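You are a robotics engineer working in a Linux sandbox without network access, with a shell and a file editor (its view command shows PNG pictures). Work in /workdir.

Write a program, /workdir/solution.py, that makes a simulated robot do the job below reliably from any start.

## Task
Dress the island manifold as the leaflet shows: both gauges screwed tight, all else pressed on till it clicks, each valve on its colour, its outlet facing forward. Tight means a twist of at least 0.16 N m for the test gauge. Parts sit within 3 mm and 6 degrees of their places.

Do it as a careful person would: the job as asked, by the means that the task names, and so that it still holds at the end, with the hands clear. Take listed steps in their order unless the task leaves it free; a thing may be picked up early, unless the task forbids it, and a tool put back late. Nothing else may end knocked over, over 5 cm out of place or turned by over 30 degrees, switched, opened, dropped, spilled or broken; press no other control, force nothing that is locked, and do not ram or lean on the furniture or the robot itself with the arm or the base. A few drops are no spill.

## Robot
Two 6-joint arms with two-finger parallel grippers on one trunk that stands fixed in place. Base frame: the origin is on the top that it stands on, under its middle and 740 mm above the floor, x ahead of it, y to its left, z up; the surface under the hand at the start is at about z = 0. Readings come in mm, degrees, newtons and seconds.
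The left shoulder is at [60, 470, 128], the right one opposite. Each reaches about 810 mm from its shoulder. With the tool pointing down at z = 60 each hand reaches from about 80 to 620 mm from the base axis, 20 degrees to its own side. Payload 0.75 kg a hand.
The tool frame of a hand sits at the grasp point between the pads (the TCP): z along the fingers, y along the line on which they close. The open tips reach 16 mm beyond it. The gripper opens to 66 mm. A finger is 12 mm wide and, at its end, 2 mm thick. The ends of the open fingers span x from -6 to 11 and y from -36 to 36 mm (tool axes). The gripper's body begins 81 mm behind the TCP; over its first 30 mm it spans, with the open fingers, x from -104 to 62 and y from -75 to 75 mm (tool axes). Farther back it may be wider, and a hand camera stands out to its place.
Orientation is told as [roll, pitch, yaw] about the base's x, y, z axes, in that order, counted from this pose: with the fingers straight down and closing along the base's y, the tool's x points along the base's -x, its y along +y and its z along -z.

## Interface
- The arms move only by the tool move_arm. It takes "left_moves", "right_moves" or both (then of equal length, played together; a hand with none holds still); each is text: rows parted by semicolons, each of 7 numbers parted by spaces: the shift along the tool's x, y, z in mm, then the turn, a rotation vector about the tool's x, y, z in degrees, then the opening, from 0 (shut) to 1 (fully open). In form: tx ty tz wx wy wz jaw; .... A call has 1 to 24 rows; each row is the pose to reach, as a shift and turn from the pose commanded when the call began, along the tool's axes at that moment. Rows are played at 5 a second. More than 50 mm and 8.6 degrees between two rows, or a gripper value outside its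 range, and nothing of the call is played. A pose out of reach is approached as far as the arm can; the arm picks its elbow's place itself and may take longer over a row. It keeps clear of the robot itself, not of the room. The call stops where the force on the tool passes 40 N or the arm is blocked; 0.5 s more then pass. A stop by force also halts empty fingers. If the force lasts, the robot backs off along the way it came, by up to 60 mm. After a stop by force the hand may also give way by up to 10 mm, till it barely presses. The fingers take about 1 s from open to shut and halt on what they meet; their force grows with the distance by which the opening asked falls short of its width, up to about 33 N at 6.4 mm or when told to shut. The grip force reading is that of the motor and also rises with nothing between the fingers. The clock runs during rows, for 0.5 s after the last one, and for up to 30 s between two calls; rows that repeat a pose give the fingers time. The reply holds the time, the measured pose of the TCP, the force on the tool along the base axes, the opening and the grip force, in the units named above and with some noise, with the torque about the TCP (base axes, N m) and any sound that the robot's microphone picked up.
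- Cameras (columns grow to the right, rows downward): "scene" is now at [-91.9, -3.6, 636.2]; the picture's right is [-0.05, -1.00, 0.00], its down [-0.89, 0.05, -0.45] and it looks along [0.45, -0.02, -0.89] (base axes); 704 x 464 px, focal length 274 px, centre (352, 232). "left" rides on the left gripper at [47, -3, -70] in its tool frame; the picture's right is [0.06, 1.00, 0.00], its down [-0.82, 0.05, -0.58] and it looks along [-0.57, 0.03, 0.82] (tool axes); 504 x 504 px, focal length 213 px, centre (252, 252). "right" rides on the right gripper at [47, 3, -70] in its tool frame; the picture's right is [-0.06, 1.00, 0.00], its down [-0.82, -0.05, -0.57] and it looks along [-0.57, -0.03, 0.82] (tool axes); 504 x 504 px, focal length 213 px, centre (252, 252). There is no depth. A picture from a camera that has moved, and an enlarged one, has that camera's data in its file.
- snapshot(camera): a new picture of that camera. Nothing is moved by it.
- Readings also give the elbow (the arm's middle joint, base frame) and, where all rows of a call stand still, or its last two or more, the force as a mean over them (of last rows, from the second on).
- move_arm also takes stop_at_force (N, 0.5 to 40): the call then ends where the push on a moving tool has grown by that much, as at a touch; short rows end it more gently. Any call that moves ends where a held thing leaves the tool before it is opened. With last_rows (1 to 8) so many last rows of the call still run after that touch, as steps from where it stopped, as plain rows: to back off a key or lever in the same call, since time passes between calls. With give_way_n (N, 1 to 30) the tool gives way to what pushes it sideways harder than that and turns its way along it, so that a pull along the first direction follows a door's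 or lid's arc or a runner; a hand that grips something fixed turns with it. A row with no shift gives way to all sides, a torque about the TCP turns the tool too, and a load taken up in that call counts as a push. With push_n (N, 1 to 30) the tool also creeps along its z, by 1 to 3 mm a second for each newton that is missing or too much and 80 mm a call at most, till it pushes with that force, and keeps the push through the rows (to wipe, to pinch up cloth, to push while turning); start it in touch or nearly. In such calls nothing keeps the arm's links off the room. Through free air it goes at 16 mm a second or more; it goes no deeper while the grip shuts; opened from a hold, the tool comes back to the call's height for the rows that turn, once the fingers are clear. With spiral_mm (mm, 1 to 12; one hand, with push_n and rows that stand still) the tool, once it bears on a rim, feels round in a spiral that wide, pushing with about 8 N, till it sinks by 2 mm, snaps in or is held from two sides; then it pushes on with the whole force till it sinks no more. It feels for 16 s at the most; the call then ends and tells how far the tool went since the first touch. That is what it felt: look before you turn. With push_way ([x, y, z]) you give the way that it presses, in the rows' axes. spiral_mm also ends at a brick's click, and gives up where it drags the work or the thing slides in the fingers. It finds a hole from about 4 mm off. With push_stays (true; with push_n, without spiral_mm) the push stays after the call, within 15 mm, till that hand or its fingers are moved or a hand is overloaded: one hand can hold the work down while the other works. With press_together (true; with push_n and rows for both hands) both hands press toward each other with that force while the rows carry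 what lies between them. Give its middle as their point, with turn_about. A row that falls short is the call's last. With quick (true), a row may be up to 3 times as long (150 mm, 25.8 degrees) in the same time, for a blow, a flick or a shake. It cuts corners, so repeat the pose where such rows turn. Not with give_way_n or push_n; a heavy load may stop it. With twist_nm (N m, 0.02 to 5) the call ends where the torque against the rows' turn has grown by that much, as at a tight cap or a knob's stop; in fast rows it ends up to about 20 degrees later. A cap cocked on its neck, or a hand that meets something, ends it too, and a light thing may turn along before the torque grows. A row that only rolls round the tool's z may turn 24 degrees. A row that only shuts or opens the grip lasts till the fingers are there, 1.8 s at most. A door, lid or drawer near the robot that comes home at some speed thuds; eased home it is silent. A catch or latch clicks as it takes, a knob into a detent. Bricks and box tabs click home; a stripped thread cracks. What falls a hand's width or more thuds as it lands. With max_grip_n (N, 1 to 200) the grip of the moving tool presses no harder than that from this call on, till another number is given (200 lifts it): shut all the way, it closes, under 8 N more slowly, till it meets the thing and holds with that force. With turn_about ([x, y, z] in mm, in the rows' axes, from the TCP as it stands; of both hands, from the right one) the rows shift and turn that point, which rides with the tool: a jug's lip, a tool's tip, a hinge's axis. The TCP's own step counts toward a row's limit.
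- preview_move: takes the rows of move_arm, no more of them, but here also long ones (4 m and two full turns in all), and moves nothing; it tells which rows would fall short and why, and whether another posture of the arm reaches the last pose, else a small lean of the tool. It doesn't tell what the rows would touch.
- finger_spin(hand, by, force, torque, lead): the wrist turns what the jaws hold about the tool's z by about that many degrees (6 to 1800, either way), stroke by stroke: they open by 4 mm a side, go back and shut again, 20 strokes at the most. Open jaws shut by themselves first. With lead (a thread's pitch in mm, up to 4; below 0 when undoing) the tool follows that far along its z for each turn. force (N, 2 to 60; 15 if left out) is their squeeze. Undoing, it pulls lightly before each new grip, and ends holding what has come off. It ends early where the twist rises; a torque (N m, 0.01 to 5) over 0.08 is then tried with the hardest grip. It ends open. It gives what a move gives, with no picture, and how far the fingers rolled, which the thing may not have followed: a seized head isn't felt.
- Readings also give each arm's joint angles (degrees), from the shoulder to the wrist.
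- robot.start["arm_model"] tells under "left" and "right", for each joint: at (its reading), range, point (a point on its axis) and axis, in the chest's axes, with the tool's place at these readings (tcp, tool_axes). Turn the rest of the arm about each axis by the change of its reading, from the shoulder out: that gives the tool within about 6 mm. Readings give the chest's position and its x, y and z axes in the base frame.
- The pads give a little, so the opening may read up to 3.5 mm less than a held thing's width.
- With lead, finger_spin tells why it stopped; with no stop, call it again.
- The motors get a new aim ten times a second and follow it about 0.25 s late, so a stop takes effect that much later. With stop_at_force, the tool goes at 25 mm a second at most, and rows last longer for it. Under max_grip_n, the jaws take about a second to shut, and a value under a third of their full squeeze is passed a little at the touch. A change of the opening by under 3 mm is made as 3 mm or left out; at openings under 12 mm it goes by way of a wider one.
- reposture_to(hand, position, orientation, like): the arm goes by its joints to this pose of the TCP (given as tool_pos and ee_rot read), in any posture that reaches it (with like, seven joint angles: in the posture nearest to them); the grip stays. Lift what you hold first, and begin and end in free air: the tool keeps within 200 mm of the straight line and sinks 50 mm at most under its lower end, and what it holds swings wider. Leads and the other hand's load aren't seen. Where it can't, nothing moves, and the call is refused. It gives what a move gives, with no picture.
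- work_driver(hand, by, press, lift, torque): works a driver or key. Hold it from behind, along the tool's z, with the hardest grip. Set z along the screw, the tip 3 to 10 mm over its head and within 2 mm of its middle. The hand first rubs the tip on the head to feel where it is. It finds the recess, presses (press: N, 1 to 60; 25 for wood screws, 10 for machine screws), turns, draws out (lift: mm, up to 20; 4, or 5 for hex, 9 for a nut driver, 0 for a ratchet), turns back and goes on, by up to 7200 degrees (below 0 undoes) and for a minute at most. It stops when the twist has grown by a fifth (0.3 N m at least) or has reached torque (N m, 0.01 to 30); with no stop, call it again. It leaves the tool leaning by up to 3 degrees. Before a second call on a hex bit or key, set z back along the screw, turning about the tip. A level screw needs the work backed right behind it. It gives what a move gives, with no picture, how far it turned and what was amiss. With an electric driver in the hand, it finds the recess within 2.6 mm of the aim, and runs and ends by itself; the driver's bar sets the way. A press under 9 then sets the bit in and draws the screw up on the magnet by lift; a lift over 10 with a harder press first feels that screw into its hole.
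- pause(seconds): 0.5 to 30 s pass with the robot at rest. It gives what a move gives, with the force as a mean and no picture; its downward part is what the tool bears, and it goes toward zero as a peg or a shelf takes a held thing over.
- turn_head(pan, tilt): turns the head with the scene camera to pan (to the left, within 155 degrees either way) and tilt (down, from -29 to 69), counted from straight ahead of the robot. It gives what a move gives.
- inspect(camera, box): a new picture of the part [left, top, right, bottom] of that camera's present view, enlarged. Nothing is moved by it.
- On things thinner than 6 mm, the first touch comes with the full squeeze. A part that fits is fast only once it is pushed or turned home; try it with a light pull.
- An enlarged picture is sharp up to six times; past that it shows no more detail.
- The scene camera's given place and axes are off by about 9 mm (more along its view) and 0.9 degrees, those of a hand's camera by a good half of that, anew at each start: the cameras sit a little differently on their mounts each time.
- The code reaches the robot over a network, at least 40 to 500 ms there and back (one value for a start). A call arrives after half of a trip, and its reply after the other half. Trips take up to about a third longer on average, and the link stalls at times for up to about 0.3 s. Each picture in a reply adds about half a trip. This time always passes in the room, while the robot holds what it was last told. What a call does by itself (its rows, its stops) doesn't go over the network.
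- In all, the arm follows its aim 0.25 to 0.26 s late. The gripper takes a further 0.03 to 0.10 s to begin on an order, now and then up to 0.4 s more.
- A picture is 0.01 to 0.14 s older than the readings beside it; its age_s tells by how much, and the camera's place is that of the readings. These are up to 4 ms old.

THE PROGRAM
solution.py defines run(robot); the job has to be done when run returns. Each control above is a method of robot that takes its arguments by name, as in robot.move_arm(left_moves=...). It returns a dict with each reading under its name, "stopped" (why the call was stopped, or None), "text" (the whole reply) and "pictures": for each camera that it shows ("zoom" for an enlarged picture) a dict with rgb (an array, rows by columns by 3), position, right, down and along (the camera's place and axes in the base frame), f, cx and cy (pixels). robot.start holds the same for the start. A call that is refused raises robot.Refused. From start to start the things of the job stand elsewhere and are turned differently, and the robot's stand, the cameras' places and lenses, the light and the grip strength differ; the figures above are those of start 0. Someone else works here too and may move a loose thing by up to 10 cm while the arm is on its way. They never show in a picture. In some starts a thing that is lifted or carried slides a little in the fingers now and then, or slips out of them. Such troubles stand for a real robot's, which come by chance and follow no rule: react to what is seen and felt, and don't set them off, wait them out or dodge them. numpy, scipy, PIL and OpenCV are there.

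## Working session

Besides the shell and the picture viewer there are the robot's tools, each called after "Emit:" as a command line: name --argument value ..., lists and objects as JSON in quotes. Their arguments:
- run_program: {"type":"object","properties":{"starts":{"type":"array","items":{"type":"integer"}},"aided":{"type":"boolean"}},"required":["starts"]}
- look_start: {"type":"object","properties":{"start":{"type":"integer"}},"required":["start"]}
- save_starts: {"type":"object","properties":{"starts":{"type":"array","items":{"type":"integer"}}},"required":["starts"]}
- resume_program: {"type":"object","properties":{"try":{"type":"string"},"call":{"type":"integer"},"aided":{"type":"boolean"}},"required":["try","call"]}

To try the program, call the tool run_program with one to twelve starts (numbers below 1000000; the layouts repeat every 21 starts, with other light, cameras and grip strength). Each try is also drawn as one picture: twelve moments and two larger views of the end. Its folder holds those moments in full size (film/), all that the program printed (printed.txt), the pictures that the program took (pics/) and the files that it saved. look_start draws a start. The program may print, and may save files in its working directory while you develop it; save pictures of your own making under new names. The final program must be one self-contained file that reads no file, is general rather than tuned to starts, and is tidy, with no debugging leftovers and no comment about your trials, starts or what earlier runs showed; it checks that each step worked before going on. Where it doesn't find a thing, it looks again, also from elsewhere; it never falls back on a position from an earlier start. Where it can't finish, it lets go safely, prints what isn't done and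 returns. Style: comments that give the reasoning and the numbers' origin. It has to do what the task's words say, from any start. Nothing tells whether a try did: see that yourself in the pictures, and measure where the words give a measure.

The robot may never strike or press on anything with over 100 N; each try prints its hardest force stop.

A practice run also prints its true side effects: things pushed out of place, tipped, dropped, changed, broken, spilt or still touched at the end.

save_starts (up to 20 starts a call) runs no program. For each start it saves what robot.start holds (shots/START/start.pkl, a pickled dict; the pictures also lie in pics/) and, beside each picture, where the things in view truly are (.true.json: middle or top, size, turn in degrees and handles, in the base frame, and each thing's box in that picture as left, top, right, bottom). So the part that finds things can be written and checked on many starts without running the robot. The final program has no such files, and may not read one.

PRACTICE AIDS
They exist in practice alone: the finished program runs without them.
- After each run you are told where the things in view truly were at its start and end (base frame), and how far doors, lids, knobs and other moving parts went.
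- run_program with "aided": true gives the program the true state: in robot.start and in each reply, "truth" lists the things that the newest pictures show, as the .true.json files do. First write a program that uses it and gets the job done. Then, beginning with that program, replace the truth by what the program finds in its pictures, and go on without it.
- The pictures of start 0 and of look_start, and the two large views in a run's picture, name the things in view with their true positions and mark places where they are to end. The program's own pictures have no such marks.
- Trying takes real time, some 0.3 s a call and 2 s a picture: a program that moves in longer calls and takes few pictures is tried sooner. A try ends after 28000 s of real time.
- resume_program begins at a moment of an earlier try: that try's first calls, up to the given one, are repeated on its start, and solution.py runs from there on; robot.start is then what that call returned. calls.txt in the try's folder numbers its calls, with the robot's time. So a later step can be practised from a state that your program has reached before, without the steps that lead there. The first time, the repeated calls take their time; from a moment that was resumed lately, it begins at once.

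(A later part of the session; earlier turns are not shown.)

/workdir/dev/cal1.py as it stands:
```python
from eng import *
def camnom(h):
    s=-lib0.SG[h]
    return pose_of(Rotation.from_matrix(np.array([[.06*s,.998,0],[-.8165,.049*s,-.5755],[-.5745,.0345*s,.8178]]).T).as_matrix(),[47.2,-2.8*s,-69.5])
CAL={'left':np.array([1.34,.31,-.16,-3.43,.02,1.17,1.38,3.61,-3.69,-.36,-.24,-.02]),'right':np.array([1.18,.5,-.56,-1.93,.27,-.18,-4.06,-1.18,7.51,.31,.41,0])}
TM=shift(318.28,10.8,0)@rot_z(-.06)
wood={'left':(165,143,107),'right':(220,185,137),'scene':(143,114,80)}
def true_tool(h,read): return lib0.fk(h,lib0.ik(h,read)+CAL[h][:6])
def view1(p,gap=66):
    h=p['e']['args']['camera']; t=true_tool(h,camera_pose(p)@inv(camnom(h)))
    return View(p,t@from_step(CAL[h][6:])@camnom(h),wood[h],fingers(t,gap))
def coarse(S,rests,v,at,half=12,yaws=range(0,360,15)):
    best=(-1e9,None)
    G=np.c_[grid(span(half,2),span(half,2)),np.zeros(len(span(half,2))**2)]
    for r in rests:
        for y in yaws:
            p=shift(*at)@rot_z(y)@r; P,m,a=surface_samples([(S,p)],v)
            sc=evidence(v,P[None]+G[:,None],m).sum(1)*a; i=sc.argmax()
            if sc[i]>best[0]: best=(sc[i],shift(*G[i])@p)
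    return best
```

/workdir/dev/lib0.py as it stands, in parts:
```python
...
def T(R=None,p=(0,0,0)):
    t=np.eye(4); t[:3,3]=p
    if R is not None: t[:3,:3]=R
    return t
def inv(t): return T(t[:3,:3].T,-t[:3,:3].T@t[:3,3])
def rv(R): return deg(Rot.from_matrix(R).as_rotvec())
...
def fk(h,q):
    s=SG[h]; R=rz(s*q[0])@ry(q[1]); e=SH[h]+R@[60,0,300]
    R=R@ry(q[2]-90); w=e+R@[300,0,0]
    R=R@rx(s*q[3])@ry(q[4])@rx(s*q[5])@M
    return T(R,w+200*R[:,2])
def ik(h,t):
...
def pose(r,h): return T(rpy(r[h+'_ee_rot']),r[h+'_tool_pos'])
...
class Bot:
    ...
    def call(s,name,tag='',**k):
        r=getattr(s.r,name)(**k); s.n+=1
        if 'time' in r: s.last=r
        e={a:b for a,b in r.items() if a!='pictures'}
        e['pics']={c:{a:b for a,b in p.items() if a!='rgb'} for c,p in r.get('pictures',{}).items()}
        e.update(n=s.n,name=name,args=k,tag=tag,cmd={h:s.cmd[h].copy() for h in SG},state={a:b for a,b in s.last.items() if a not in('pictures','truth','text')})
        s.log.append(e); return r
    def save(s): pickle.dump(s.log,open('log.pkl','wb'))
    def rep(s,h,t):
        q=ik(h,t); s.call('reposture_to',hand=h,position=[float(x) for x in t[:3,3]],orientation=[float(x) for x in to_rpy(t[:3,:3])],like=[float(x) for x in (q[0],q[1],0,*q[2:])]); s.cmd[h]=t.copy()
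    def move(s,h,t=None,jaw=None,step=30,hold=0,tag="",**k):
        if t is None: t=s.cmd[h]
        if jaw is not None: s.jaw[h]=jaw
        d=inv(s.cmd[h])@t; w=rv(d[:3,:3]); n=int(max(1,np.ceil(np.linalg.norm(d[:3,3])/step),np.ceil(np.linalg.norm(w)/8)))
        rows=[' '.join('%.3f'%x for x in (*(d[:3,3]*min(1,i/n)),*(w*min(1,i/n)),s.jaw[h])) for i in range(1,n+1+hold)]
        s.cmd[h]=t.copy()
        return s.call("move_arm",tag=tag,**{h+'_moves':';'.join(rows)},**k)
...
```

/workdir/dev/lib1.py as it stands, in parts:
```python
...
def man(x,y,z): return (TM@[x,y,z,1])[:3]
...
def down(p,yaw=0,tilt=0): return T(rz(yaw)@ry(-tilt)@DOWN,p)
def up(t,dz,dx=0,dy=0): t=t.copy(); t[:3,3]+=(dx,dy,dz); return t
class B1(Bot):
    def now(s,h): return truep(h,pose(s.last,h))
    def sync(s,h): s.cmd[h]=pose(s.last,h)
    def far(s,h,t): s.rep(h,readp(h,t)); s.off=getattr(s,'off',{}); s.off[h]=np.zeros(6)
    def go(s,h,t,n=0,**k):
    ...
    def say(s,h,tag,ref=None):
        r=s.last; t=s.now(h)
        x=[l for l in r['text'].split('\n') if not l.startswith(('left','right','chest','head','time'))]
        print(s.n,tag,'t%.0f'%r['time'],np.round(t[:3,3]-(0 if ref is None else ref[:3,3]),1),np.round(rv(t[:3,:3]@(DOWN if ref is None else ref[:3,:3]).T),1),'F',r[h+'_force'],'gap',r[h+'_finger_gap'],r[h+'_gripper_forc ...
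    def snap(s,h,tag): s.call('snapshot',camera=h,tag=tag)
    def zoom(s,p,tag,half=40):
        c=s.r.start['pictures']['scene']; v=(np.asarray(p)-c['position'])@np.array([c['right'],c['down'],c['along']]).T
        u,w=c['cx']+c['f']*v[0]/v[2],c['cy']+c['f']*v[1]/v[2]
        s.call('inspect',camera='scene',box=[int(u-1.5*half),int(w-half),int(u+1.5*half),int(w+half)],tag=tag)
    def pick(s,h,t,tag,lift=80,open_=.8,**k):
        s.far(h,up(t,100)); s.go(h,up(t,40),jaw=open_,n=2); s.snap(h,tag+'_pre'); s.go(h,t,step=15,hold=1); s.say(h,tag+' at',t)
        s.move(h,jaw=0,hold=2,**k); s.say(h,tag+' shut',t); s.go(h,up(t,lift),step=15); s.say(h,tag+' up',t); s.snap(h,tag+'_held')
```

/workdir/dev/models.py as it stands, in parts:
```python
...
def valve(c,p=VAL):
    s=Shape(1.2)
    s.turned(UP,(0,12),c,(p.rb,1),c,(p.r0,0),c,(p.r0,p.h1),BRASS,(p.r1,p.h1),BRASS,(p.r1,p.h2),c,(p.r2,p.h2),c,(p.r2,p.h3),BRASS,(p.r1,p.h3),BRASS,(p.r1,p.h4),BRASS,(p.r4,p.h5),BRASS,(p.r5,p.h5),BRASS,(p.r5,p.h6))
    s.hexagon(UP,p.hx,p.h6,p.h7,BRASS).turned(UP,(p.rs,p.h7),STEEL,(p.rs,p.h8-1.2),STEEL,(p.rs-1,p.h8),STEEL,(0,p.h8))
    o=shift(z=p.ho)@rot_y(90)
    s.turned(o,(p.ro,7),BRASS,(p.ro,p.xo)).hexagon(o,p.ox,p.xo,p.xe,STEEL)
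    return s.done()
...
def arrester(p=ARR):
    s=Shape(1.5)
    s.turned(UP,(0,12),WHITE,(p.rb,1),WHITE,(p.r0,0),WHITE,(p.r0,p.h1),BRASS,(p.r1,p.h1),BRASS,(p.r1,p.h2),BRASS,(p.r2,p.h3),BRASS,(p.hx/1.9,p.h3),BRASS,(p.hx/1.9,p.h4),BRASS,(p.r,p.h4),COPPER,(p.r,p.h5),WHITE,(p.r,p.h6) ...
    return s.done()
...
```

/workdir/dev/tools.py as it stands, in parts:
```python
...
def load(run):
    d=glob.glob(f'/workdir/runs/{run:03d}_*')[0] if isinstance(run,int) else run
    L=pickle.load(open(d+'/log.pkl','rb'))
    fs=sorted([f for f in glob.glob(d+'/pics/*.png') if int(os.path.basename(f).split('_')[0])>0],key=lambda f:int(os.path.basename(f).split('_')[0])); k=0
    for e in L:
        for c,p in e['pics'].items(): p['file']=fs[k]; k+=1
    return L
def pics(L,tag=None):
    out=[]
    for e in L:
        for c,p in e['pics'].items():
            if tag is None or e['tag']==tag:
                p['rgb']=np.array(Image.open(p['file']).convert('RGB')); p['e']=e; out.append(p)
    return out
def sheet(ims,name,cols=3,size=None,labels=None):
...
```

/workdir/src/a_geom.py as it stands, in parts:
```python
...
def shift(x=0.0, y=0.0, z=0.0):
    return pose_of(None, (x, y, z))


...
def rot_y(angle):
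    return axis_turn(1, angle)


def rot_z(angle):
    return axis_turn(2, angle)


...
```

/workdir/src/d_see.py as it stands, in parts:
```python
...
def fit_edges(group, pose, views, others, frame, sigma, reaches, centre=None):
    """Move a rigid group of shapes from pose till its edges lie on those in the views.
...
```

View /workdir/pics/a.png

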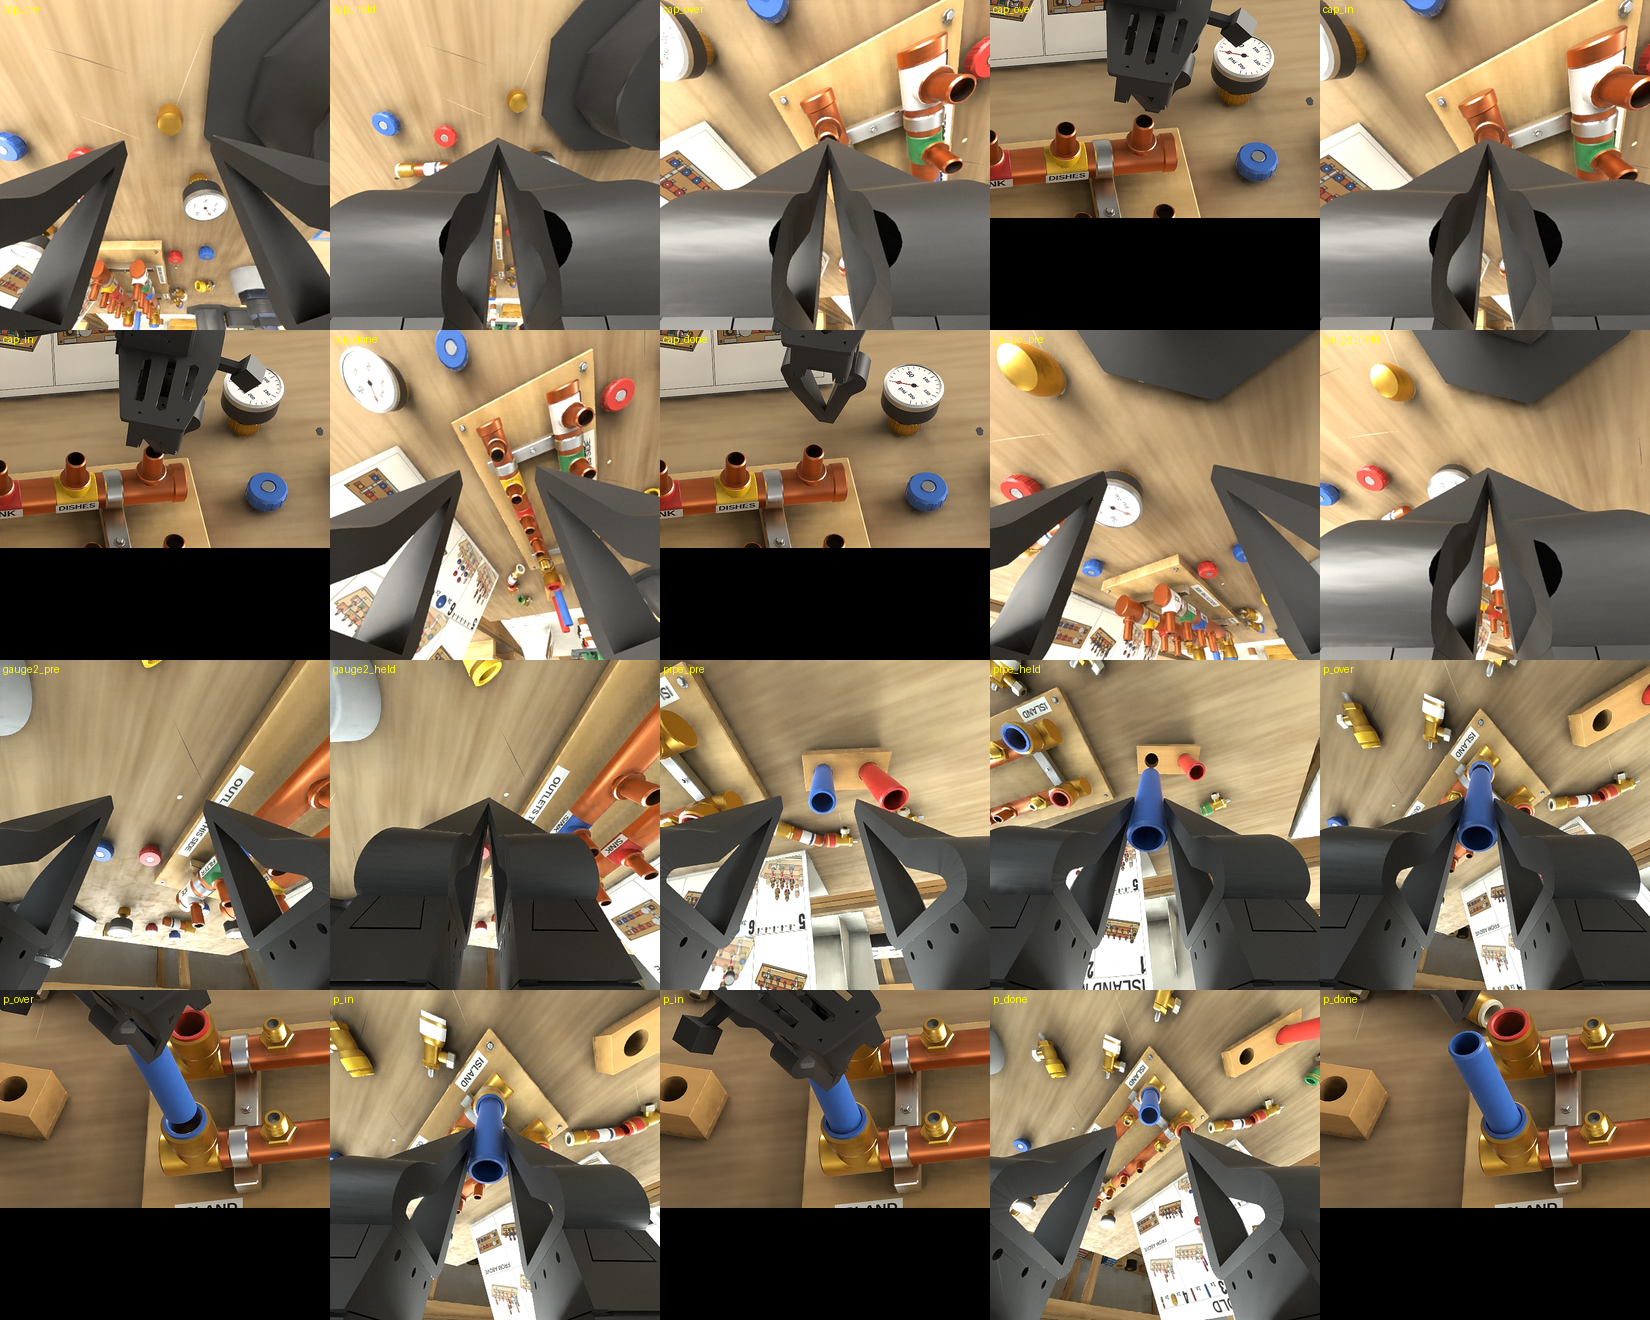

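```bash
cd /workdir/dev; python - <<'E'
from tools import *
from lib0 import *
np.set_printoptions(suppress=True,precision=1)
L=load(9)
for e in L[:10]:
    if 'time' in e: print(e['n'],e['name'],e['right_tool_pos'],e['right_joint angles'],ik('right',e['cmd']['right']),e['stopped'])
print(L[7]['text'])
import pickle
s=pickle.load(open('../shots/1/start.pkl','rb'))
print(s['arm_model']['right'])
E
head -30 ../runs/009_start1/calls.txt | cut -c1-150
```

```text
1 reposture_to [200.5, -449.3, 120.0] [5.9, -39.9, 0.0, 144.7, 1.8, 75.6, -82.5] [  0.  -19.2  90.9   0.  109.    0.1] None
2 move_arm [199.8, -449.4, 101.9] [5.9, -38.9, 0.0, 147.8, 1.8, 71.2, -82.6] [  6.  -34.1 154.    1.9  60.  -82.6] None
3 move_arm [201.2, -448.7, 91.6] [6.0, -38.5, 0.0, 149.7, 2.0, 67.9, -82.3] [  6.6 -30.9 158.7   2.6  49.6 -81.7] None
4 move_arm [201.1, -448.7, 91.4] [6.0, -38.5, 0.0, 149.8, 2.0, 67.8, -82.3] [  6.1 -29.3 160.1   2.   48.6 -82.7] None
5 move_arm [200.9, -448.7, 91.2] [6.0, -38.5, 0.0, 149.8, 2.0, 67.8, -82.3] [  6.6 -26.5 162.8   2.5  41.7 -82.1] None
6 move_arm [200.8, -448.7, 91.1] [6.0, -38.5, 0.0, 149.8, 2.0, 67.8, -82.3] [  6.1 -24.9 164.2   1.9  40.7 -83.1] None
8 move_arm [200.7, -448.7, 90.8] [6.0, -38.5, 0.0, 149.9, 2.0, 67.8, -82.3] [  6.1 -17.3 169.2   1.9  28.2 -83.1] None
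9 move_arm [200.3, -448.1, 90.9] [6.4, -38.5, 0.0, 149.9, 1.9, 67.8, -81.9] [  6.1 -17.3 169.2   1.9  28.2 -83.1] None
10 move_arm [225.0, -444.3, 150.0] [6.2, -36.4, 0.0, 137.0, 2.2, 78.9, -82.4] [  6.1 -29.6 158.4   1.9  51.3 -83.1] None
time: 8.6
left_tool_pos: [368.5, 356.0, 249.7]
left_ee_rot: [0.5, 0.7, -0.1]
left_force: [1.2, 0.0, 1.0]
left_wrist_torque: [-0.05, 0.08, -0.04]
left_finger_gap: 66.0
left_gripper_force: 0.1
left_joint angles: [20.4, -5.1, 0.0, 91.8, -0.2, 94.2, 20.2]
left_elbow: [90.1, 458.9, 432.0]
right_tool_pos: [200.7, -448.7, 90.8]
right_ee_rot: [-0.5, -2.0, 87.5]
right_force: [2.3, -0.9, 3.2]
right_wrist_torque: [-0.09, 0.08, 0.05]
right_finger_gap: 53.0
right_gripper_force: 0.1
right_joint angles: [6.0, -38.5, 0.0, 149.9, 2.0, 67.8, -82.3]
right_elbow: [-79.1, -485.0, 400.0]
right hand out of reach, approached as far as the arm can: row 1 (row 1: the arm would meet the robot's body; short by 11.0 mm and 0.0 degrees)
right joints allow a turn about the tool's z of: [0.0, -90.0]
chest position: [-0.1, -0.0, 127.9]
chest axes: [[1.0, 0.0, 0.0], [0.0, 1.0, 0.0], [0.0, 0.0, 1.0]]
head pan, tilt: [-6.4, 59.1]
{'at': [0.09, -19.09, 0.0, 90.89, -0.05, 108.95, 0.09], 'range': [[-175.0, 175.0], [-104.0, 70.0], [0.0, 0.0], [2.0, 178.0], [-175.0, 175.0], [-105.0, 126.0], [-175.0, 175.0]], 'point': [[60.0, -470.0, -48.0], [60.0, -470.0, 0.0], [60.0, -470.0, 0.0], [18.1, -470.1, 303.0], [208.1, -469.8, 365.5], [303.1, -469.6, 396.7], [301.8, -469.7, 292.0]], 'axis': [[0.0, 0.0, 1.0], [-0.0015, 1.0, 0.0], [0.0, 0.0, 0.0], [-0.0015, 1.0, 0.0], [0.9499, 0.0014, 0.3125], [-0.0012, 1.0, -0.0008], [-0.013, -0.0008, -0.9999]], 'slides': [False, False, False, False, False, False, False], 'tcp': [300.6, -469.8, 197.0], 'tool_axes': [[-0.9999, 0.0011, 0.0122], [0.0011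, 1.0, -0.0008], [-0.0122, -0.0008, -0.9999]]}
1 1.9 s reposture_to
2 3.5 s move_arm
3 4.4 s move_arm
4 5.4 s move_arm
5 6.4 s move_arm
6 7.3 s move_arm
7 7.5 s snapshot
8 8.6 s move_arm
9 10.6 s move_arm
10 12.3 s move_arm
11 12.6 s snapshot
12 15.0 s reposture_to
13 16.5 s move_arm
14 17.6 s move_arm
15 18.8 s move_arm
16 19.9 s move_arm
17 21.1 s move_arm
18 21.3 s snapshot
19 21.7 s inspect
20 22.9 s move_arm
21 24.1 s move_arm
22 25.2 s move_arm
23 26.4 s move_arm
24 27.6 s move_arm
25 28.7 s move_arm
26 29.9 s move_arm
27 31.0 s move_arm
28 31.2 s snapshot
29 31.6 s inspect
30 33.7 s move_arm
```

```bash
cd /workdir/dev; cat > e6.py <<'E'
def run(robot):
    b=B1(robot); h='left'; b.jaw[h]=0
    t=down(man(-42,150,89.6+94),-50)
    try:
        for n in (15,22,30,30):
            b.move(h,hold=9,push_n=n); b.say(h,'push%d'%n,t)
        for k in range(4):
            r=b.move(h,up(b.cmd[h],-3),hold=2); b.say(h,'more',t)
            if r['stopped']: break
        r=robot.preview_move(right_moves='0 0 100 0 0 0 1;0 0 230 0 0 0 1;150 0 230 0 0 0 1;180 0 230 0 0 90 1')
        print({k:v for k,v in r.items() if k!='pictures'})
    finally: b.save()
E
cat lib0.py lib1.py e6.py > ../solution.py
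```

```text
(no output)
```

Emit:
resume_program --try "009_start1" --call 116

```text
start 1: the program ran to its end; ended at 153 s after 9 calls; force stops 0; side effects: mf pipe cold is still touched; picture: runs/010_start1/film.png
truly, at the start (base frame, mm): red banded valve middle [492.0, 306.0, 12.0], turned 138.0 degrees; red handwheel middle [308.0, -407.0, 10.0], turned 106.0 degrees; yellow banded valve middle [109.0, 72.0, 12.0], turned -152.0 degrees; red handwheel middle [202.0, -132.0, 10.0], turned -115.0 degrees; blue banded valve middle [211.0, 272.0, 12.0], turned -1.0 degrees; blue handwheel middle [390.0, -431.0, 10.0], turned 19.0 degrees; green banded valve middle [484.0, 417.0, 12.0], turned 165.0 degrees; blue handwheel middle [133.0, -150.0, 10.0], turned 148.0 degrees; white banded valve middle [198.0, 149.0, 12.0], turned 0.0 degrees; blue handwheel middle [369.0, -250.0, 10.0], turned -172.0 degrees; test gauge middle [163.0, -358.0, 25.0], turned -107.0 degrees; water hammer arrester middle [465.0, 231.0, 12.0], turned -36.0 degrees; red supply pipe middle [376.0, 363.0, 61.0], turned -104.0 degrees; test gauge middle [454.0, -252.0, 25.0], turned -157.0 degrees; water hammer arrester middle [361.0, -346.0, 13.0], turned 178.0 degrees; blue supply pipe middle [362.0, 308.0, 61.0], turned -104.0 degrees
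truly, at the end (base frame, mm): red banded valve middle [492.0, 306.0, 12.0], turned 138.0 degrees; red handwheel middle [308.0, -407.0, 10.0], turned 106.0 degrees; yellow banded valve middle [109.0, 72.0, 12.0], turned -152.0 degrees; red handwheel middle [202.0, -132.0, 10.0], turned -115.0 degrees; blue banded valve middle [211.0, 272.0, 12.0], turned -1.0 degrees; blue handwheel middle [390.0, -431.0, 10.0], turned 19.0 degrees; green banded valve middle [484.0, 417.0, 12.0], turned 165.0 degrees; blue handwheel middle [133.0, -150.0, 10.0], turned 148.0 degrees; white banded valve middle [198.0, 149.0, 12.0], turned 0.0 degrees; blue handwheel middle [369.0, -250.0, 10.0], turned -172.0 degrees; test gauge middle [215.0, -347.0, 25.0], turned -108.0 degrees; water hammer arrester middle [465.0, 231.0, 12.0], turned -36.0 degrees; red supply pipe middle [375.0, 364.0, 61.0], turned -107.0 degrees; test gauge middle [454.0, -252.0, 25.0], turned -157.0 degrees; water hammer arrester middle [361.0, -346.0, 13.0], turned 178.0 degrees; blue supply pipe middle [278.0, 159.0, 121.0], turned -133.0 degrees
1 push15 t139 [  2.   -1.2 -24.7] [-0.8 -1.  -0.2] F [1.8, -1.3, 19.0] gap 20.5 32.9 []
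2 push22 t142 [  2.   -1.1 -24.8] [-1.1 -1.2 -0.3] F [-1.6, 3.1, 25.1] gap 20.5 33.1 []
3 push30 t144 [  2.6  -1.6 -27.5] [-1.7 -1.7 -0.6] F [0.2, 3.2, 33.7] gap 20.5 33.1 []
4 push30 t147 [  2.8  -1.7 -28.3] [-1.8 -1.7 -0.6] F [-2.1, 3.1, 34.6] gap 20.5 33.0 []
5 more t148 [  2.2  -1.6 -31.3] [-1.9 -1.7 -0.7] F [-2.6, 5.9, 33.4] gap 20.5 32.9 ['heard: snap']
6 more t150 [  2.3  -2.2 -32.7] [-2.1 -1.8 -0.7] F [-3.5, 6.4, 35.1] gap 20.5 32.6 []
7 more t151 [  2.6  -2.2 -33.9] [-2.2 -1.9 -0.8] F [-4.2, 7.5, 35.6] gap 20.5 33.2 []
8 more t152 [  2.8  -2.7 -36.6] [-2.5 -2.1 -0.8] F [-4.4, 6.6, 35.5] gap 20.5 32.6 []
{'stopped': None, 'text': 'every row is in reach', 'every row is in reach': ''}
```

```bash
cd /workdir/dev
cat > e7.py <<'E'
def rows(a,ts,jaw):
    return ';'.join(' '.join('%.3f'%x for x in (*(inv(a)@t)[:3,3],*rv((inv(a)@t)[:3,:3]),jaw)) for t in ts)
def frame(z,x,p):
    z=np.array(z,float); z/=np.linalg.norm(z); x=np.array(x,float); x-=z*(x@z); x/=np.linalg.norm(x); return T(np.array([x,np.cross(z,x),z]).T,p)
def run(robot):
    b=B1(robot)
    try:
        for name,z,x,sg in (('minus',(0.3,-1,-1),(0,1,-1),-1),('plus',(0.3,-1,-.6),(.5,-.6,1),1)):
            L=frame(z,x,(250,0,280)); print(name,ik('left',L))
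            b.rep('right',down((300,-350,300))); b.rep('left',L); b.move('left',jaw=.4,hold=3); L=pose(b.last,'left')
            a=sg*L[:3,0]; c=L[:3,3]+6*L[:3,2]
            for s in (1,-1):
                R=frame(-a,s*L[:3,1],c+a*36); back=R@T(None,(0,0,-120)); print(ik('right',R),ik('right',back))
                try: b.rep('right',back)
                except robot.Refused as e: print('refused',e); continue
                for jaw in (1,.6,.3):
                    r=b.call('preview_move',right_moves=rows(back,[R@T(None,(0,0,d)) for d in range(-100,31,10)],jaw)); print(name,s,jaw,r['text'][:400])
                b.call('snapshot',camera='scene',tag=name)
        b.rep('left',down((300,350,300)))
        for yaw in range(-150,180,30):
            t=down((203,-452,200),yaw); b.rep('right',t)
            r=b.call('preview_move',right_moves=rows(t,[up(t,-d) for d in range(10,200,10)],.7)); print(yaw,r['text'][:250])
    finally: b.save()
E
cat lib0.py lib1.py e7.py > ../solution.py
```

```text
(no output)
```

Emit:
run_program --starts '[1]'

```text
start 1: the program crashed; ended at 21 s after 16 calls; force stops 0; side effects: none; picture: runs/011_start1/film.png
truly, at the start (base frame, mm): red banded valve middle [492.0, 306.0, 12.0], turned 138.0 degrees; red handwheel middle [308.0, -407.0, 10.0], turned 106.0 degrees; yellow banded valve middle [109.0, 72.0, 12.0], turned -152.0 degrees; red handwheel middle [202.0, -132.0, 10.0], turned -115.0 degrees; blue banded valve middle [211.0, 272.0, 12.0], turned -1.0 degrees; blue handwheel middle [390.0, -431.0, 10.0], turned 19.0 degrees; green banded valve middle [484.0, 417.0, 12.0], turned 165.0 degrees; blue handwheel middle [133.0, -150.0, 10.0], turned 148.0 degrees; white banded valve middle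 [198.0, 149.0, 12.0], turned 0.0 degrees; blue handwheel middle [369.0, -250.0, 10.0], turned -172.0 degrees; test gauge middle [163.0, -358.0, 25.0], turned -107.0 degrees; water hammer arrester middle [465.0, 231.0, 12.0], turned -36.0 degrees; red supply pipe middle [376.0, 363.0, 61.0], turned -104.0 degrees; test gauge middle [454.0, -252.0, 25.0], turned -157.0 degrees; water hammer arrester middle [361.0, -346.0, 13.0], turned 178.0 degrees; blue supply pipe middle [362.0, 308.0, 61.0], turned -104.0 degrees
truly, at the end (base frame, mm): red banded valve middle [492.0, 306.0, 12.0], turned 138.0 degrees; red handwheel middle [308.0, -407.0, 10.0], turned 106.0 degrees; yellow banded valve middle [109.0, 72.0, 12.0], turned -152.0 degrees; red handwheel middle [202.0, -132.0, 10.0], turned -115.0 degrees; blue banded valve middle [211.0, 272.0, 12.0], turned -1.0 degrees; blue handwheel middle [390.0, -431.0, 10.0], turned 19.0 degrees; green banded valve middle [484.0, 417.0, 12.0], turned 165.0 degrees; blue handwheel middle [133.0, -150.0, 10.0], turned 148.0 degrees; white banded valve middle [198.0, 149.0, 12.0], turned 0.0 degrees; blue handwheel middle [369.0, -250.0, 10.0], turned -172.0 degrees; test gauge middle [163.0, -358.0, 25.0], turned -107.0 degrees; water hammer arrester middle [465.0, 231.0, 12.0], turned -36.0 degrees; red supply pipe middle [376.0, 363.0, 61.0], turned -104.0 degrees; test gauge middle [454.0, -252.0, 25.0], turned -157.0 degrees; water hammer arrester middle [361.0, -346.0, 13.0], turned 178.0 degrees; blue supply pipe middle [362.0, 308.0, 61.0], turned -104.0 degrees
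minus [ 65.87988753   0.67247774  91.03370719   7.92442663  42.57434906
 -22.72403177]
[  57.03699933   -1.07181178   90.95193271   29.87442752   52.95962832
 -145.04830355] [  47.43149563  -11.9786871    86.7734754    31.45831522   70.7740897
 -145.65370658]
minus 1 1 every row is in reach
minus 1 0.6 every row is in reach
minus 1 0.3 every row is in reach
[57.03699933 -1.07181178 90.95193271 29.87442752 52.95962832 34.95169645] [ 47.43149563 -11.9786871   86.7734754   31.45831522  70.7740897
  34.34629342]
minus -1 1 every row is in reach
minus -1 0.6 every row is in reach
minus -1 0.3 every row is in reach
plus [ 65.23931515  -3.95261583 103.88926002  19.53604188  21.32122329
 171.720168  ]
[52.29293556 21.60312974 54.58268904 33.89624911 95.46401312 37.85056828] None
Traceback (most recent call last):
  File "solution.py", line 109, in run
    try: b.rep('right',back)
         ~~~~~^^^^^^^^^^^^^^
  File "solution.py", line 52, in rep
    q=ik(h,t); s.call('reposture_to',hand=h,position=[float(x) for x in t[:3,3]],orientation=[float(x) for x in to_rpy(t[:3,:3])],like=[float(x) for x in (q[0],q[1],0,*q[2:])]); s.cmd[h]=t.copy()
                                                                                                                                                           ~^^^
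TypeError: 'NoneType' object is not subscriptable
```

```bash
cd /workdir; cut -c1-420 runs/011_start1/printed.txt
```

```text
minus [ 65.87988753   0.67247774  91.03370719   7.92442663  42.57434906
 -22.72403177]
[  57.03699933   -1.07181178   90.95193271   29.87442752   52.95962832
 -145.04830355] [  47.43149563  -11.9786871    86.7734754    31.45831522   70.7740897
 -145.65370658]
minus 1 1 every row is in reach
minus 1 0.6 every row is in reach
minus 1 0.3 every row is in reach
[57.03699933 -1.07181178 90.95193271 29.87442752 52.95962832 34.95169645] [ 47.43149563 -11.9786871   86.7734754   31.45831522  70.7740897
  34.34629342]
minus -1 1 every row is in reach
minus -1 0.6 every row is in reach
minus -1 0.3 every row is in reach
plus [ 65.23931515  -3.95261583 103.88926002  19.53604188  21.32122329
 171.720168  ]
[52.29293556 21.60312974 54.58268904 33.89624911 95.46401312 37.85056828] None
Traceback (most recent call last):
  File "solution.py", line 109, in run
    try: b.rep('right',back)
         ~~~~~^^^^^^^^^^^^^^
  File "solution.py", line 52, in rep
    q=ik(h,t); s.call('reposture_to',hand=h,position=[float(x) for x in t[:3,3]],orientation=[float(x) for x in to_rpy(t[:3,:3])],like=[float(x) for x in (q[0],q[1],0,*q[2:])]); s.cmd[h]=t.copy()
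                                                                                                                                                           ~^^^
TypeError: 'NoneType' object is not subscriptable
```

```bash
cd /workdir/dev; export OMP_NUM_THREADS=1 OPENBLAS_NUM_THREADS=1
cat > t10.py <<'E'
from cal1 import *
L=load(6)
rests=[shift(z=12.4)@rot_y(93)@rot_z(s)@shift(z=-33) for s in (83,-83)]
for tag,c,at in (('valve',BLUE,(211,272)),('wvalve',WHITE,(198,149))):
    S=valve(c); vs=[view1(p) for p in pics(L,tag)]
    sc,pose=coarse(S,rests,vs[0],at)
    f=fit_edges([(S,UP)],pose,vs,[],shift(*at,12),(5,5,2,5,5,10),[3,2,1]); print(tag,f.share,np.round(f.pose[:3],3).tolist())
S=arrester(); vs=[view1(p) for p in pics(L,'arr')]; print(vs[0].eye)
for at in ((361,-346),(465,231)):
    sc,pose=coarse(S,[shift(z=12.5)@rot_y(92)@shift(z=-46)],vs[0],at)
    f=fit_edges([(S,UP)],pose,vs,[],shift(*at,12),(5,5,2,5,5,10),[3,2,1]); print(f.share,np.round(f.pose[:3],3).tolist())
E
python t10.py
```

```text
valve 0.7212189616252822 [[0.919, 0.119, 0.376, 191.44], [0.379, -0.002, -0.925, 299.672], [-0.109, 0.993, -0.047, 13.713]]
wvalve 0.7124352331606217 [[0.909, 0.1, 0.404, 176.4], [0.407, -0.009, -0.913, 176.614], [-0.088, 0.995, -0.049, 14.597]]
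[ 362.82 -343.29  182.46]
0.6431962025316456 [[0.039, -0.025, -0.999, 409.109], [0.052, -0.998, 0.027, -346.236], [-0.998, -0.053, -0.038, 13.076]]
0.0 [[-0.035, 0.0, 0.999, 407.028], [0.0, 1.0, 0.0, 219.0], [-0.999, 0.0, -0.035, 14.105]]
```

```bash
cd /workdir/dev; cat >> lib1.py <<'E'
def frame(z,x,p):
    z=np.array(z,float); z/=np.linalg.norm(z); x=np.array(x,float); x-=z*(x@z); x/=np.linalg.norm(x); return T(np.array([x,np.cross(z,x),z]).T,p)
def along(t,d): return t@T(None,(0,0,d))
def press(b,h,t,tag,n=14,lim=33):
    for k in range(n):
        r=b.go(h,up(t,4-4*k),hold=1); b.say(h,'down',t)
        if r[h+'_force'][2]>lim or r['stopped'] or 'heard' in r['text']: break
    b.snap(h,tag+'_in'); b.zoom(t[:3,3],tag+'_in')
def release(b,h,t,tag,jaw=.6):
    q=ik(h,pose(b.last,h)); b.move(h,fk(h,q+b.off[h]),hold=1)
    b.move(h,jaw=jaw,hold=2); b.say(h,'open',t); b.go(h,up(t,50)); b.snap(h,tag+'_done'); b.zoom(t[:3,3],tag+'_done')
E
cat > e8.py <<'E'
def run(robot):
    b=B1(robot)
    try:
        h='right'; b.pick(h,down((454,-252,40),30),'gauge',open_=1)
        t=down((170,-20,40),80); b.far(h,up(t,100)); b.go(h,up(t,15),n=1); b.go(h,up(t,-2),step=4); b.say(h,'set',t); b.move(h,jaw=1,hold=3); b.go(h,up(t,100)); b.far(h,down((300,-300,250)))
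        h='left'; b.pick(h,down((170,-20,40),-70),'gauge2',open_=1)
        t=down(man(-42,90,78.8+40),-50); b.far(h,up(t,90)); b.go(h,up(t,8),n=2); b.say(h,'over',t); b.snap(h,'g_over'); b.zoom(t[:3,3],'g_over')
        press(b,h,t,'g',lim=9)
        for k in range(3):
            r=b.call('finger_spin',hand=h,by=720,force=20,torque=.25,lead=1.5); b.say(h,'spin',t); b.snap(h,'g_spin'); b.zoom(t[:3,3],'g_spin')
        b.sync(h); b.jaw[h]=1; b.move(h,up(b.cmd[h],100))
        V=frame((.376,-.925,-.047),(.919,.379,-.109),(191.44,299.67,13.7))
        t=down((V@[0,0,12,1])[:3]*(1,1,0)+(0,0,19),-68); b.pick(h,t,'valve',open_=.7)
        G=inv(t)@V
        L=frame((0.3,-1,-1),(0,1,-1),(250,0,280)); b.far(h,L); b.go(h,L,n=1); b.snap(h,'v_left'); V=b.now(h)@G
        h='right'; R=frame(-V[:3,2],V[:3,0],(V@[0,0,48,1])[:3]); print(ik(h,R))
        b.far(h,along(R,-100)); b.go(h,along(R,-45),n=2,jaw=.7); b.snap(h,'v_pre'); b.zoom(R[:3,3],'v_pre',60)
        b.go(h,R,step=15,hold=1); b.say(h,'at',R); b.snap(h,'v_at')
        b.move(h,jaw=0,hold=2); b.say(h,'shut',R); b.snap(h,'v_both'); b.snap('left','v_both'); b.zoom(R[:3,3],'v_both',60)
        b.move('left',jaw=.7,hold=2); b.say(h,'left open',R); b.go('left',along(L,-60)); b.snap(h,'v_held'); b.snap('left','v_held'); b.far('left',down((300,300,300)))
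        t=down(man(-42,-35,87.4+48),0); b.far(h,up(t,60)); b.go(h,up(t,8),n=2); b.say(h,'over',t); b.snap(h,'v_over'); b.zoom(t[:3,3]-(0,0,30),'v_over')
        press(b,h,t,'v'); release(b,h,t,'v',.55)
        b.far(h,down((300,-200,250)))
        b.pick(h,down((369,-250,20),30),'wheel',open_=.8)
        t=down(man(-42,-35,129+20),0); b.far(h,up(t,50)); b.go(h,up(t,8),n=2); b.say(h,'over',t); b.snap(h,'w_over'); b.zoom(t[:3,3]-(0,0,20),'w_over')
        press(b,h,t,'w'); release(b,h,t,'w',.75)
    finally: b.save()
E
cat lib0.py lib1.py e8.py > ../solution.py
```

```text
(no output)
```

Emit:
run_program --starts '[1]'

```text
start 1: the program ran to its end; ended at 205 s after 151 calls; force stops 0; side effects: none; picture: runs/012_start1/film.png
truly, at the start (base frame, mm): red banded valve middle [492.0, 306.0, 12.0], turned 138.0 degrees; red handwheel middle [308.0, -407.0, 10.0], turned 106.0 degrees; yellow banded valve middle [109.0, 72.0, 12.0], turned -152.0 degrees; red handwheel middle [202.0, -132.0, 10.0], turned -115.0 degrees; blue banded valve middle [211.0, 272.0, 12.0], turned -1.0 degrees; blue handwheel middle [390.0, -431.0, 10.0], turned 19.0 degrees; green banded valve middle [484.0, 417.0, 12.0], turned 165.0 degrees; blue handwheel middle [133.0, -150.0, 10.0], turned 148.0 degrees; white banded valve middle [198.0, 149.0, 12.0], turned 0.0 degrees; blue handwheel middle [369.0, -250.0, 10.0], turned -172.0 degrees; test gauge middle [163.0, -358.0, 25.0], turned -107.0 degrees; water hammer arrester middle [465.0, 231.0, 12.0], turned -36.0 degrees; red supply pipe middle [376.0, 363.0, 61.0], turned -104.0 degrees; test gauge middle [454.0, -252.0, 25.0], turned -157.0 degrees; water hammer arrester middle [361.0, -346.0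, 13.0], turned 178.0 degrees; blue supply pipe middle [362.0, 308.0, 61.0], turned -104.0 degrees
truly, at the end (base frame, mm): red banded valve middle [492.0, 306.0, 12.0], turned 138.0 degrees; red handwheel middle [308.0, -407.0, 10.0], turned 106.0 degrees; yellow banded valve middle [109.0, 72.0, 12.0], turned -152.0 degrees; red handwheel middle [202.0, -132.0, 10.0], turned -115.0 degrees; blue banded valve middle [286.0, -25.0, 115.0], turned -89.0 degrees; blue handwheel middle [390.0, -431.0, 10.0], turned 19.0 degrees; green banded valve middle [484.0, 417.0, 12.0], turned 165.0 degrees; blue handwheel middle [133.0, -150.0, 10.0], turned 148.0 degrees; white banded valve middle [198.0, 149.0, 12.0], turned 0.0 degrees; blue handwheel middle [289.0, -23.0, 143.0], turned 157.0 degrees; test gauge middle [163.0, -358.0, 25.0], turned -107.0 degrees; water hammer arrester middle [465.0, 231.0, 12.0], turned -36.0 degrees; red supply pipe middle [376.0, 363.0, 61.0], turned -104.0 degrees; test gauge middle [318.0, 53.0, 43.0], turned -39.0 degrees; water hammer arrester middle [361.0, -346.0, 13.0], turned 178.0 degrees; blue supply pipe middle [362.0, 308.0, 61.0], turned -104.0 degrees
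4263 ]
79 at t127 [ 2.3 -1.9  0.3] [-0.  -0.   0.1] F [0.0, -0.7, 3.7] gap 46.0 0.0 []
81 shut t129 [ 2.1 -1.4 -0.6] [-0.1  0.1  0.1] F [-2.2, -2.9, 0.5] gap 21.0 33.3 []
85 left open t132 [ 2.5 -1.4 -2.1] [-0.3  0.2  0.2] F [-0.9, -2.3, -0.2] gap 21.0 33.2 []
95 over t146 [-0.6 -0.1  9.9] [ 0.1 -0.3  0.2] F [0.5, 2.6, 4.3] gap 21.0 32.9 []
98 down t148 [-0.2  0.2  6.4] [ 0.1 -0.3  0.2] F [2.2, 1.5, 3.2] gap 21.0 33.3 []
99 down t149 [-0.1  0.8  2.9] [ 0.1 -0.3  0.2] F [0.3, 1.8, 6.1] gap 21.0 33.4 []
100 down t150 [ 5.7 -0.6  1. ] [ 0.5 -0.7 -0.2] F [4.6, 5.7, 7.7] gap 20.8 32.9 []
101 down t151 [ 9.9 -1.3 -1.1] [ 0.8 -1.  -0.5] F [7.6, 7.3, 10.7] gap 20.8 32.9 []
102 down t152 [ 7.7 -1.1 -5.8] [ 0.7 -1.  -0.4] F [6.2, 7.3, 9.8] gap 20.8 33.3 []
103 down t154 [ 7.9 -0.7 -6.1] [ 0.9 -1.1 -0.2] F [4.8, 5.3, 14.0] gap 20.5 33.2 []
104 down t155 [ 8.1 -0.2 -6.3] [ 1.3 -1.2 -0.1] F [5.4, 5.9, 17.0] gap 20.5 32.3 []
105 down t156 [ 8.1 -0.2 -6.6] [ 1.7 -1.5  0.1] F [4.0, 4.2, 19.7] gap 20.5 32.9 []
106 down t157 [ 8.4 -0.1 -7.1] [ 2.1 -1.7  0.3] F [4.5, 3.2, 24.2] gap 20.5 33.5 []
107 down t158 [ 8.6  0.3 -7.6] [ 2.3 -1.7  0.3] F [3.8, 3.0, 27.6] gap 20.5 33.3 []
108 down t159 [ 9.   0.8 -8.1] [ 2.7 -2.   0.4] F [3.3, 1.7, 30.4] gap 20.5 32.9 []
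109 down t160 [ 9.1  0.9 -8.9] [ 2.8 -2.   0.7] F [1.8, 0.7, 33.5] gap 20.5 32.6 []
113 open t164 [ 9.2  0.8 -8.9] [ 2.8 -2.1  0.9] F [-1.8, -3.3, 0.3] gap 36.5 0.1 []
125 wheel at t177 [ 0.2 -0.1  0.3] [ 0.2 -0.1  0.2] F [1.1, 0.7, 4.3] gap 52.5 0.1 []
126 wheel shut t179 [-0.6 -0.9 -1.9] [-0.1  0.2  0.3] F [2.1, 1.8, 4.5] gap 32.0 33.0 []
127 wheel up t180 [-3.1 -3.1 67. ] [-0.9  1.3 -0.2] F [0.2, -0.3, -5.9] gap 32.0 33.0 []
134 over t189 [0.1 0.8 7.8] [ 0.2  0.  -0.2] F [1.1, 3.0, 4.4] gap 32.0 32.8 []
137 down t191 [0.3 0.7 6.7] [ 0.4 -0.1 -0.1] F [2.1, 6.7, 13.1] gap 32.0 33.0 []
138 down t192 [0.5 1.  6.5] [ 0.7 -0.3 -0.2] F [2.5, 4.7, 15.5] gap 31.8 33.1 []
139 down t193 [5.3 0.4 2.7] [ 1.  -0.7 -0.5] F [2.3, 2.4, 12.8] gap 31.8 33.4 []
140 down t194 [5.7 0.7 2.5] [ 1.4 -0.9 -0.4] F [5.1, 7.2, 17.9] gap 31.8 33.4 []
141 down t195 [5.8 0.6 2.5] [ 1.8 -1.1 -0.4] F [3.9, 5.5, 20.5] gap 31.8 33.4 []
142 down t196 [6.1 0.7 2.6] [ 2.2 -1.3 -0.5] F [4.0, 5.5, 25.6] gap 31.8 33.2 []
143 down t198 [6.2 0.9 2.6] [ 2.5 -1.5 -0.4] F [2.4, 3.3, 29.3] gap 31.8 33.4 []
144 down t199 [6.4 1.1 2.5] [ 2.8 -1.6 -0.5] F [3.2, 3.2, 34.3] gap 31.8 32.9 []
148 open t203 [6.9 1.2 2.7] [ 3.  -1.7 -0.5] F [0.6, 3.5, 0.6] gap 49.8 0.1 []
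```

```bash
cd /workdir/dev; cut -c1-330 ../runs/012_start1/printed.txt; python - <<'E'
from tools import *
L=load(12); P=pics(L)
sheet([p['rgb'] for p in P],'a',cols=7,size=280,labels=[p['e']['tag'] for p in P])
E
```

```text
8 gauge at t9 [-0.4  0.9 -0.4] [-0.2 -0.1  0.1] F [1.6, 0.3, 2.9] gap 66.0 0.1 []
9 gauge shut t11 [-0.5  0.4 -1.2] [-0.2 -0.1 -0.1] F [3.2, 2.4, 6.2] gap 49.0 32.2 []
10 gauge up t13 [-2.4 -1.3 61.9] [-1.3  1.7 -0.2] F [1.6, 0.4, -7.6] gap 49.0 32.6 []
16 set t21 [-0.5  2.5  4.4] [ 0.9 -0.2 -0.3] F [0.9, 1.9, 11.9] gap 49.0 32.9 []
27 gauge2 at t36 [ 1.9 -0.6  0.6] [-0.2 -0.2  0.2] F [0.2, -0.9, 3.8] gap 66.0 0.1 []
28 gauge2 shut t37 [ 3.2 -0.6  0.1] [-0.2 -0.2  0.2] F [0.2, 2.4, 4.7] gap 54.2 33.1 []
29 gauge2 up t39 [ 2.2  2.9 59.8] [2.2 0.3 0.2] F [1.0, -3.1, -7.4] gap 51.2 32.6 []
36 over t47 [0.1 0.  9.2] [-0.1 -0.3  0.5] F [1.3, -3.1, 3.2] gap 51.2 32.1 []
39 down t49 [0.4 0.1 6.3] [-0.3 -0.2  0.4] F [0.9, -0.2, 2.8] gap 51.2 32.7 []
40 down t50 [0.3 0.3 2.4] [-0.2 -0.3  0.4] F [0.1, -1.2, 4.3] gap 51.2 32.4 []
41 down t51 [ 0.7  0.7 -1.6] [-0.2 -0.3  0.4] F [0.0, -1.6, 3.6] gap 51.2 32.2 []
42 down t52 [ 0.6  0.9 -1.9] [-0.4 -0.4  0.3] F [1.3, -3.3, 13.1] gap 51.2 32.5 []
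45 spin t88 [-1.2 -3.4 -1.1] [ 0.3 -0.2 20.6] F [-1.5, 1.2, 0.4] gap 0.0 25.9 ['fingers rolled: 160.0', 'strokes: 2', 'stopped: the grip shut on nothing']
48 spin t91 [-1.2 -3.4 -1. ] [ 0.3 -0.2 20.7] F [0.8, 1.3, -0.4] gap 0.0 25.4 ['fingers rolled: 0.0', 'strokes: 0', 'stopped: the jaws are shut, and hold nothing']
51 spin t94 [-1.2 -3.4 -0.9] [ 0.3 -0.2 20.8] F [0.2, 0.8, -0.7] gap 0.0 25.6 ['fingers rolled: 0.0', 'strokes: 0', 'stopped: the jaws are shut, and hold nothing']
62 valve at t106 [-0.2 -0.6 -0.6] [ 0.1 -0.  -0.1] F [1.3, -1.0, 5.4] gap 45.8 0.0 []
63 valve shut t108 [-0.3  0.1 -1.6] [ 0.3  0.  -0.1] F [-2.8, 2.9, 2.2] gap 24.0 32.8 []
64 valve up t110 [-2.8  3.9 71.7] [ 1.2  0.8 -0.1] F [0.4, -2.2, -6.8] gap 24.0 32.7 []
[  56.65058772   -2.16939958   90.19953893   30.14766998   54.15700845
 -138.7384263 ]
79 at t127 [ 2.3 -1.9  0.3] [-0.  -0.   0.1] F [0.0, -0.7, 3.7] gap 46.0 0.0 []
81 shut t129 [ 2.1 -1.4 -0.6] [-0.1  0.1  0.1] F [-2.2, -2.9, 0.5] gap 21.0 33.3 []
85 left open t132 [ 2.5 -1.4 -2.1] [-0.3  0.2  0.2] F [-0.9, -2.3, -0.2] gap 21.0 33.2 []
95 over t146 [-0.6 -0.1  9.9] [ 0.1 -0.3  0.2] F [0.5, 2.6, 4.3] gap 21.0 32.9 []
98 down t148 [-0.2  0.2  6.4] [ 0.1 -0.3  0.2] F [2.2, 1.5, 3.2] gap 21.0 33.3 []
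99 down t149 [-0.1  0.8  2.9] [ 0.1 -0.3  0.2] F [0.3, 1.8, 6.1] gap 21.0 33.4 []
100 down t150 [ 5.7 -0.6  1. ] [ 0.5 -0.7 -0.2] F [4.6, 5.7, 7.7] gap 20.8 32.9 []
101 down t151 [ 9.9 -1.3 -1.1] [ 0.8 -1.  -0.5] F [7.6, 7.3, 10.7] gap 20.8 32.9 []
102 down t152 [ 7.7 -1.1 -5.8] [ 0.7 -1.  -0.4] F [6.2, 7.3, 9.8] gap 20.8 33.3 []
103 down t154 [ 7.9 -0.7 -6.1] [ 0.9 -1.1 -0.2] F [4.8, 5.3, 14.0] gap 20.5 33.2 []
104 down t155 [ 8.1 -0.2 -6.3] [ 1.3 -1.2 -0.1] F [5.4, 5.9, 17.0] gap 20.5 32.3 []
105 down t156 [ 8.1 -0.2 -6.6] [ 1.7 -1.5  0.1] F [4.0, 4.2, 19.7] gap 20.5 32.9 []
106 down t157 [ 8.4 -0.1 -7.1] [ 2.1 -1.7  0.3] F [4.5, 3.2, 24.2] gap 20.5 33.5 []
107 down t158 [ 8.6  0.3 -7.6] [ 2.3 -1.7  0.3] F [3.8, 3.0, 27.6] gap 20.5 33.3 []
108 down t159 [ 9.   0.8 -8.1] [ 2.7 -2.   0.4] F [3.3, 1.7, 30.4] gap 20.5 32.9 []
109 down t160 [ 9.1  0.9 -8.9] [ 2.8 -2.   0.7] F [1.8, 0.7, 33.5] gap 20.5 32.6 []
113 open t164 [ 9.2  0.8 -8.9] [ 2.8 -2.1  0.9] F [-1.8, -3.3, 0.3] gap 36.5 0.1 []
125 wheel at t177 [ 0.2 -0.1  0.3] [ 0.2 -0.1  0.2] F [1.1, 0.7, 4.3] gap 52.5 0.1 []
126 wheel shut t179 [-0.6 -0.9 -1.9] [-0.1  0.2  0.3] F [2.1, 1.8, 4.5] gap 32.0 33.0 []
127 wheel up t180 [-3.1 -3.1 67. ] [-0.9  1.3 -0.2] F [0.2, -0.3, -5.9] gap 32.0 33.0 []
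134 over t189 [0.1 0.8 7.8] [ 0.2  0.  -0.2] F [1.1, 3.0, 4.4] gap 32.0 32.8 []
137 down t191 [0.3 0.7 6.7] [ 0.4 -0.1 -0.1] F [2.1, 6.7, 13.1] gap 32.0 33.0 []
138 down t192 [0.5 1.  6.5] [ 0.7 -0.3 -0.2] F [2.5, 4.7, 15.5] gap 31.8 33.1 []
139 down t193 [5.3 0.4 2.7] [ 1.  -0.7 -0.5] F [2.3, 2.4, 12.8] gap 31.8 33.4 []
140 down t194 [5.7 0.7 2.5] [ 1.4 -0.9 -0.4] F [5.1, 7.2, 17.9] gap 31.8 33.4 []
141 down t195 [5.8 0.6 2.5] [ 1.8 -1.1 -0.4] F [3.9, 5.5, 20.5] gap 31.8 33.4 []
142 down t196 [6.1 0.7 2.6] [ 2.2 -1.3 -0.5] F [4.0, 5.5, 25.6] gap 31.8 33.2 []
143 down t198 [6.2 0.9 2.6] [ 2.5 -1.5 -0.4] F [2.4, 3.3, 29.3] gap 31.8 33.4 []
144 down t199 [6.4 1.1 2.5] [ 2.8 -1.6 -0.5] F [3.2, 3.2, 34.3] gap 31.8 32.9 []
148 open t203 [6.9 1.2 2.7] [ 3.  -1.7 -0.5] F [0.6, 3.5, 0.6] gap 49.8 0.1 []
```

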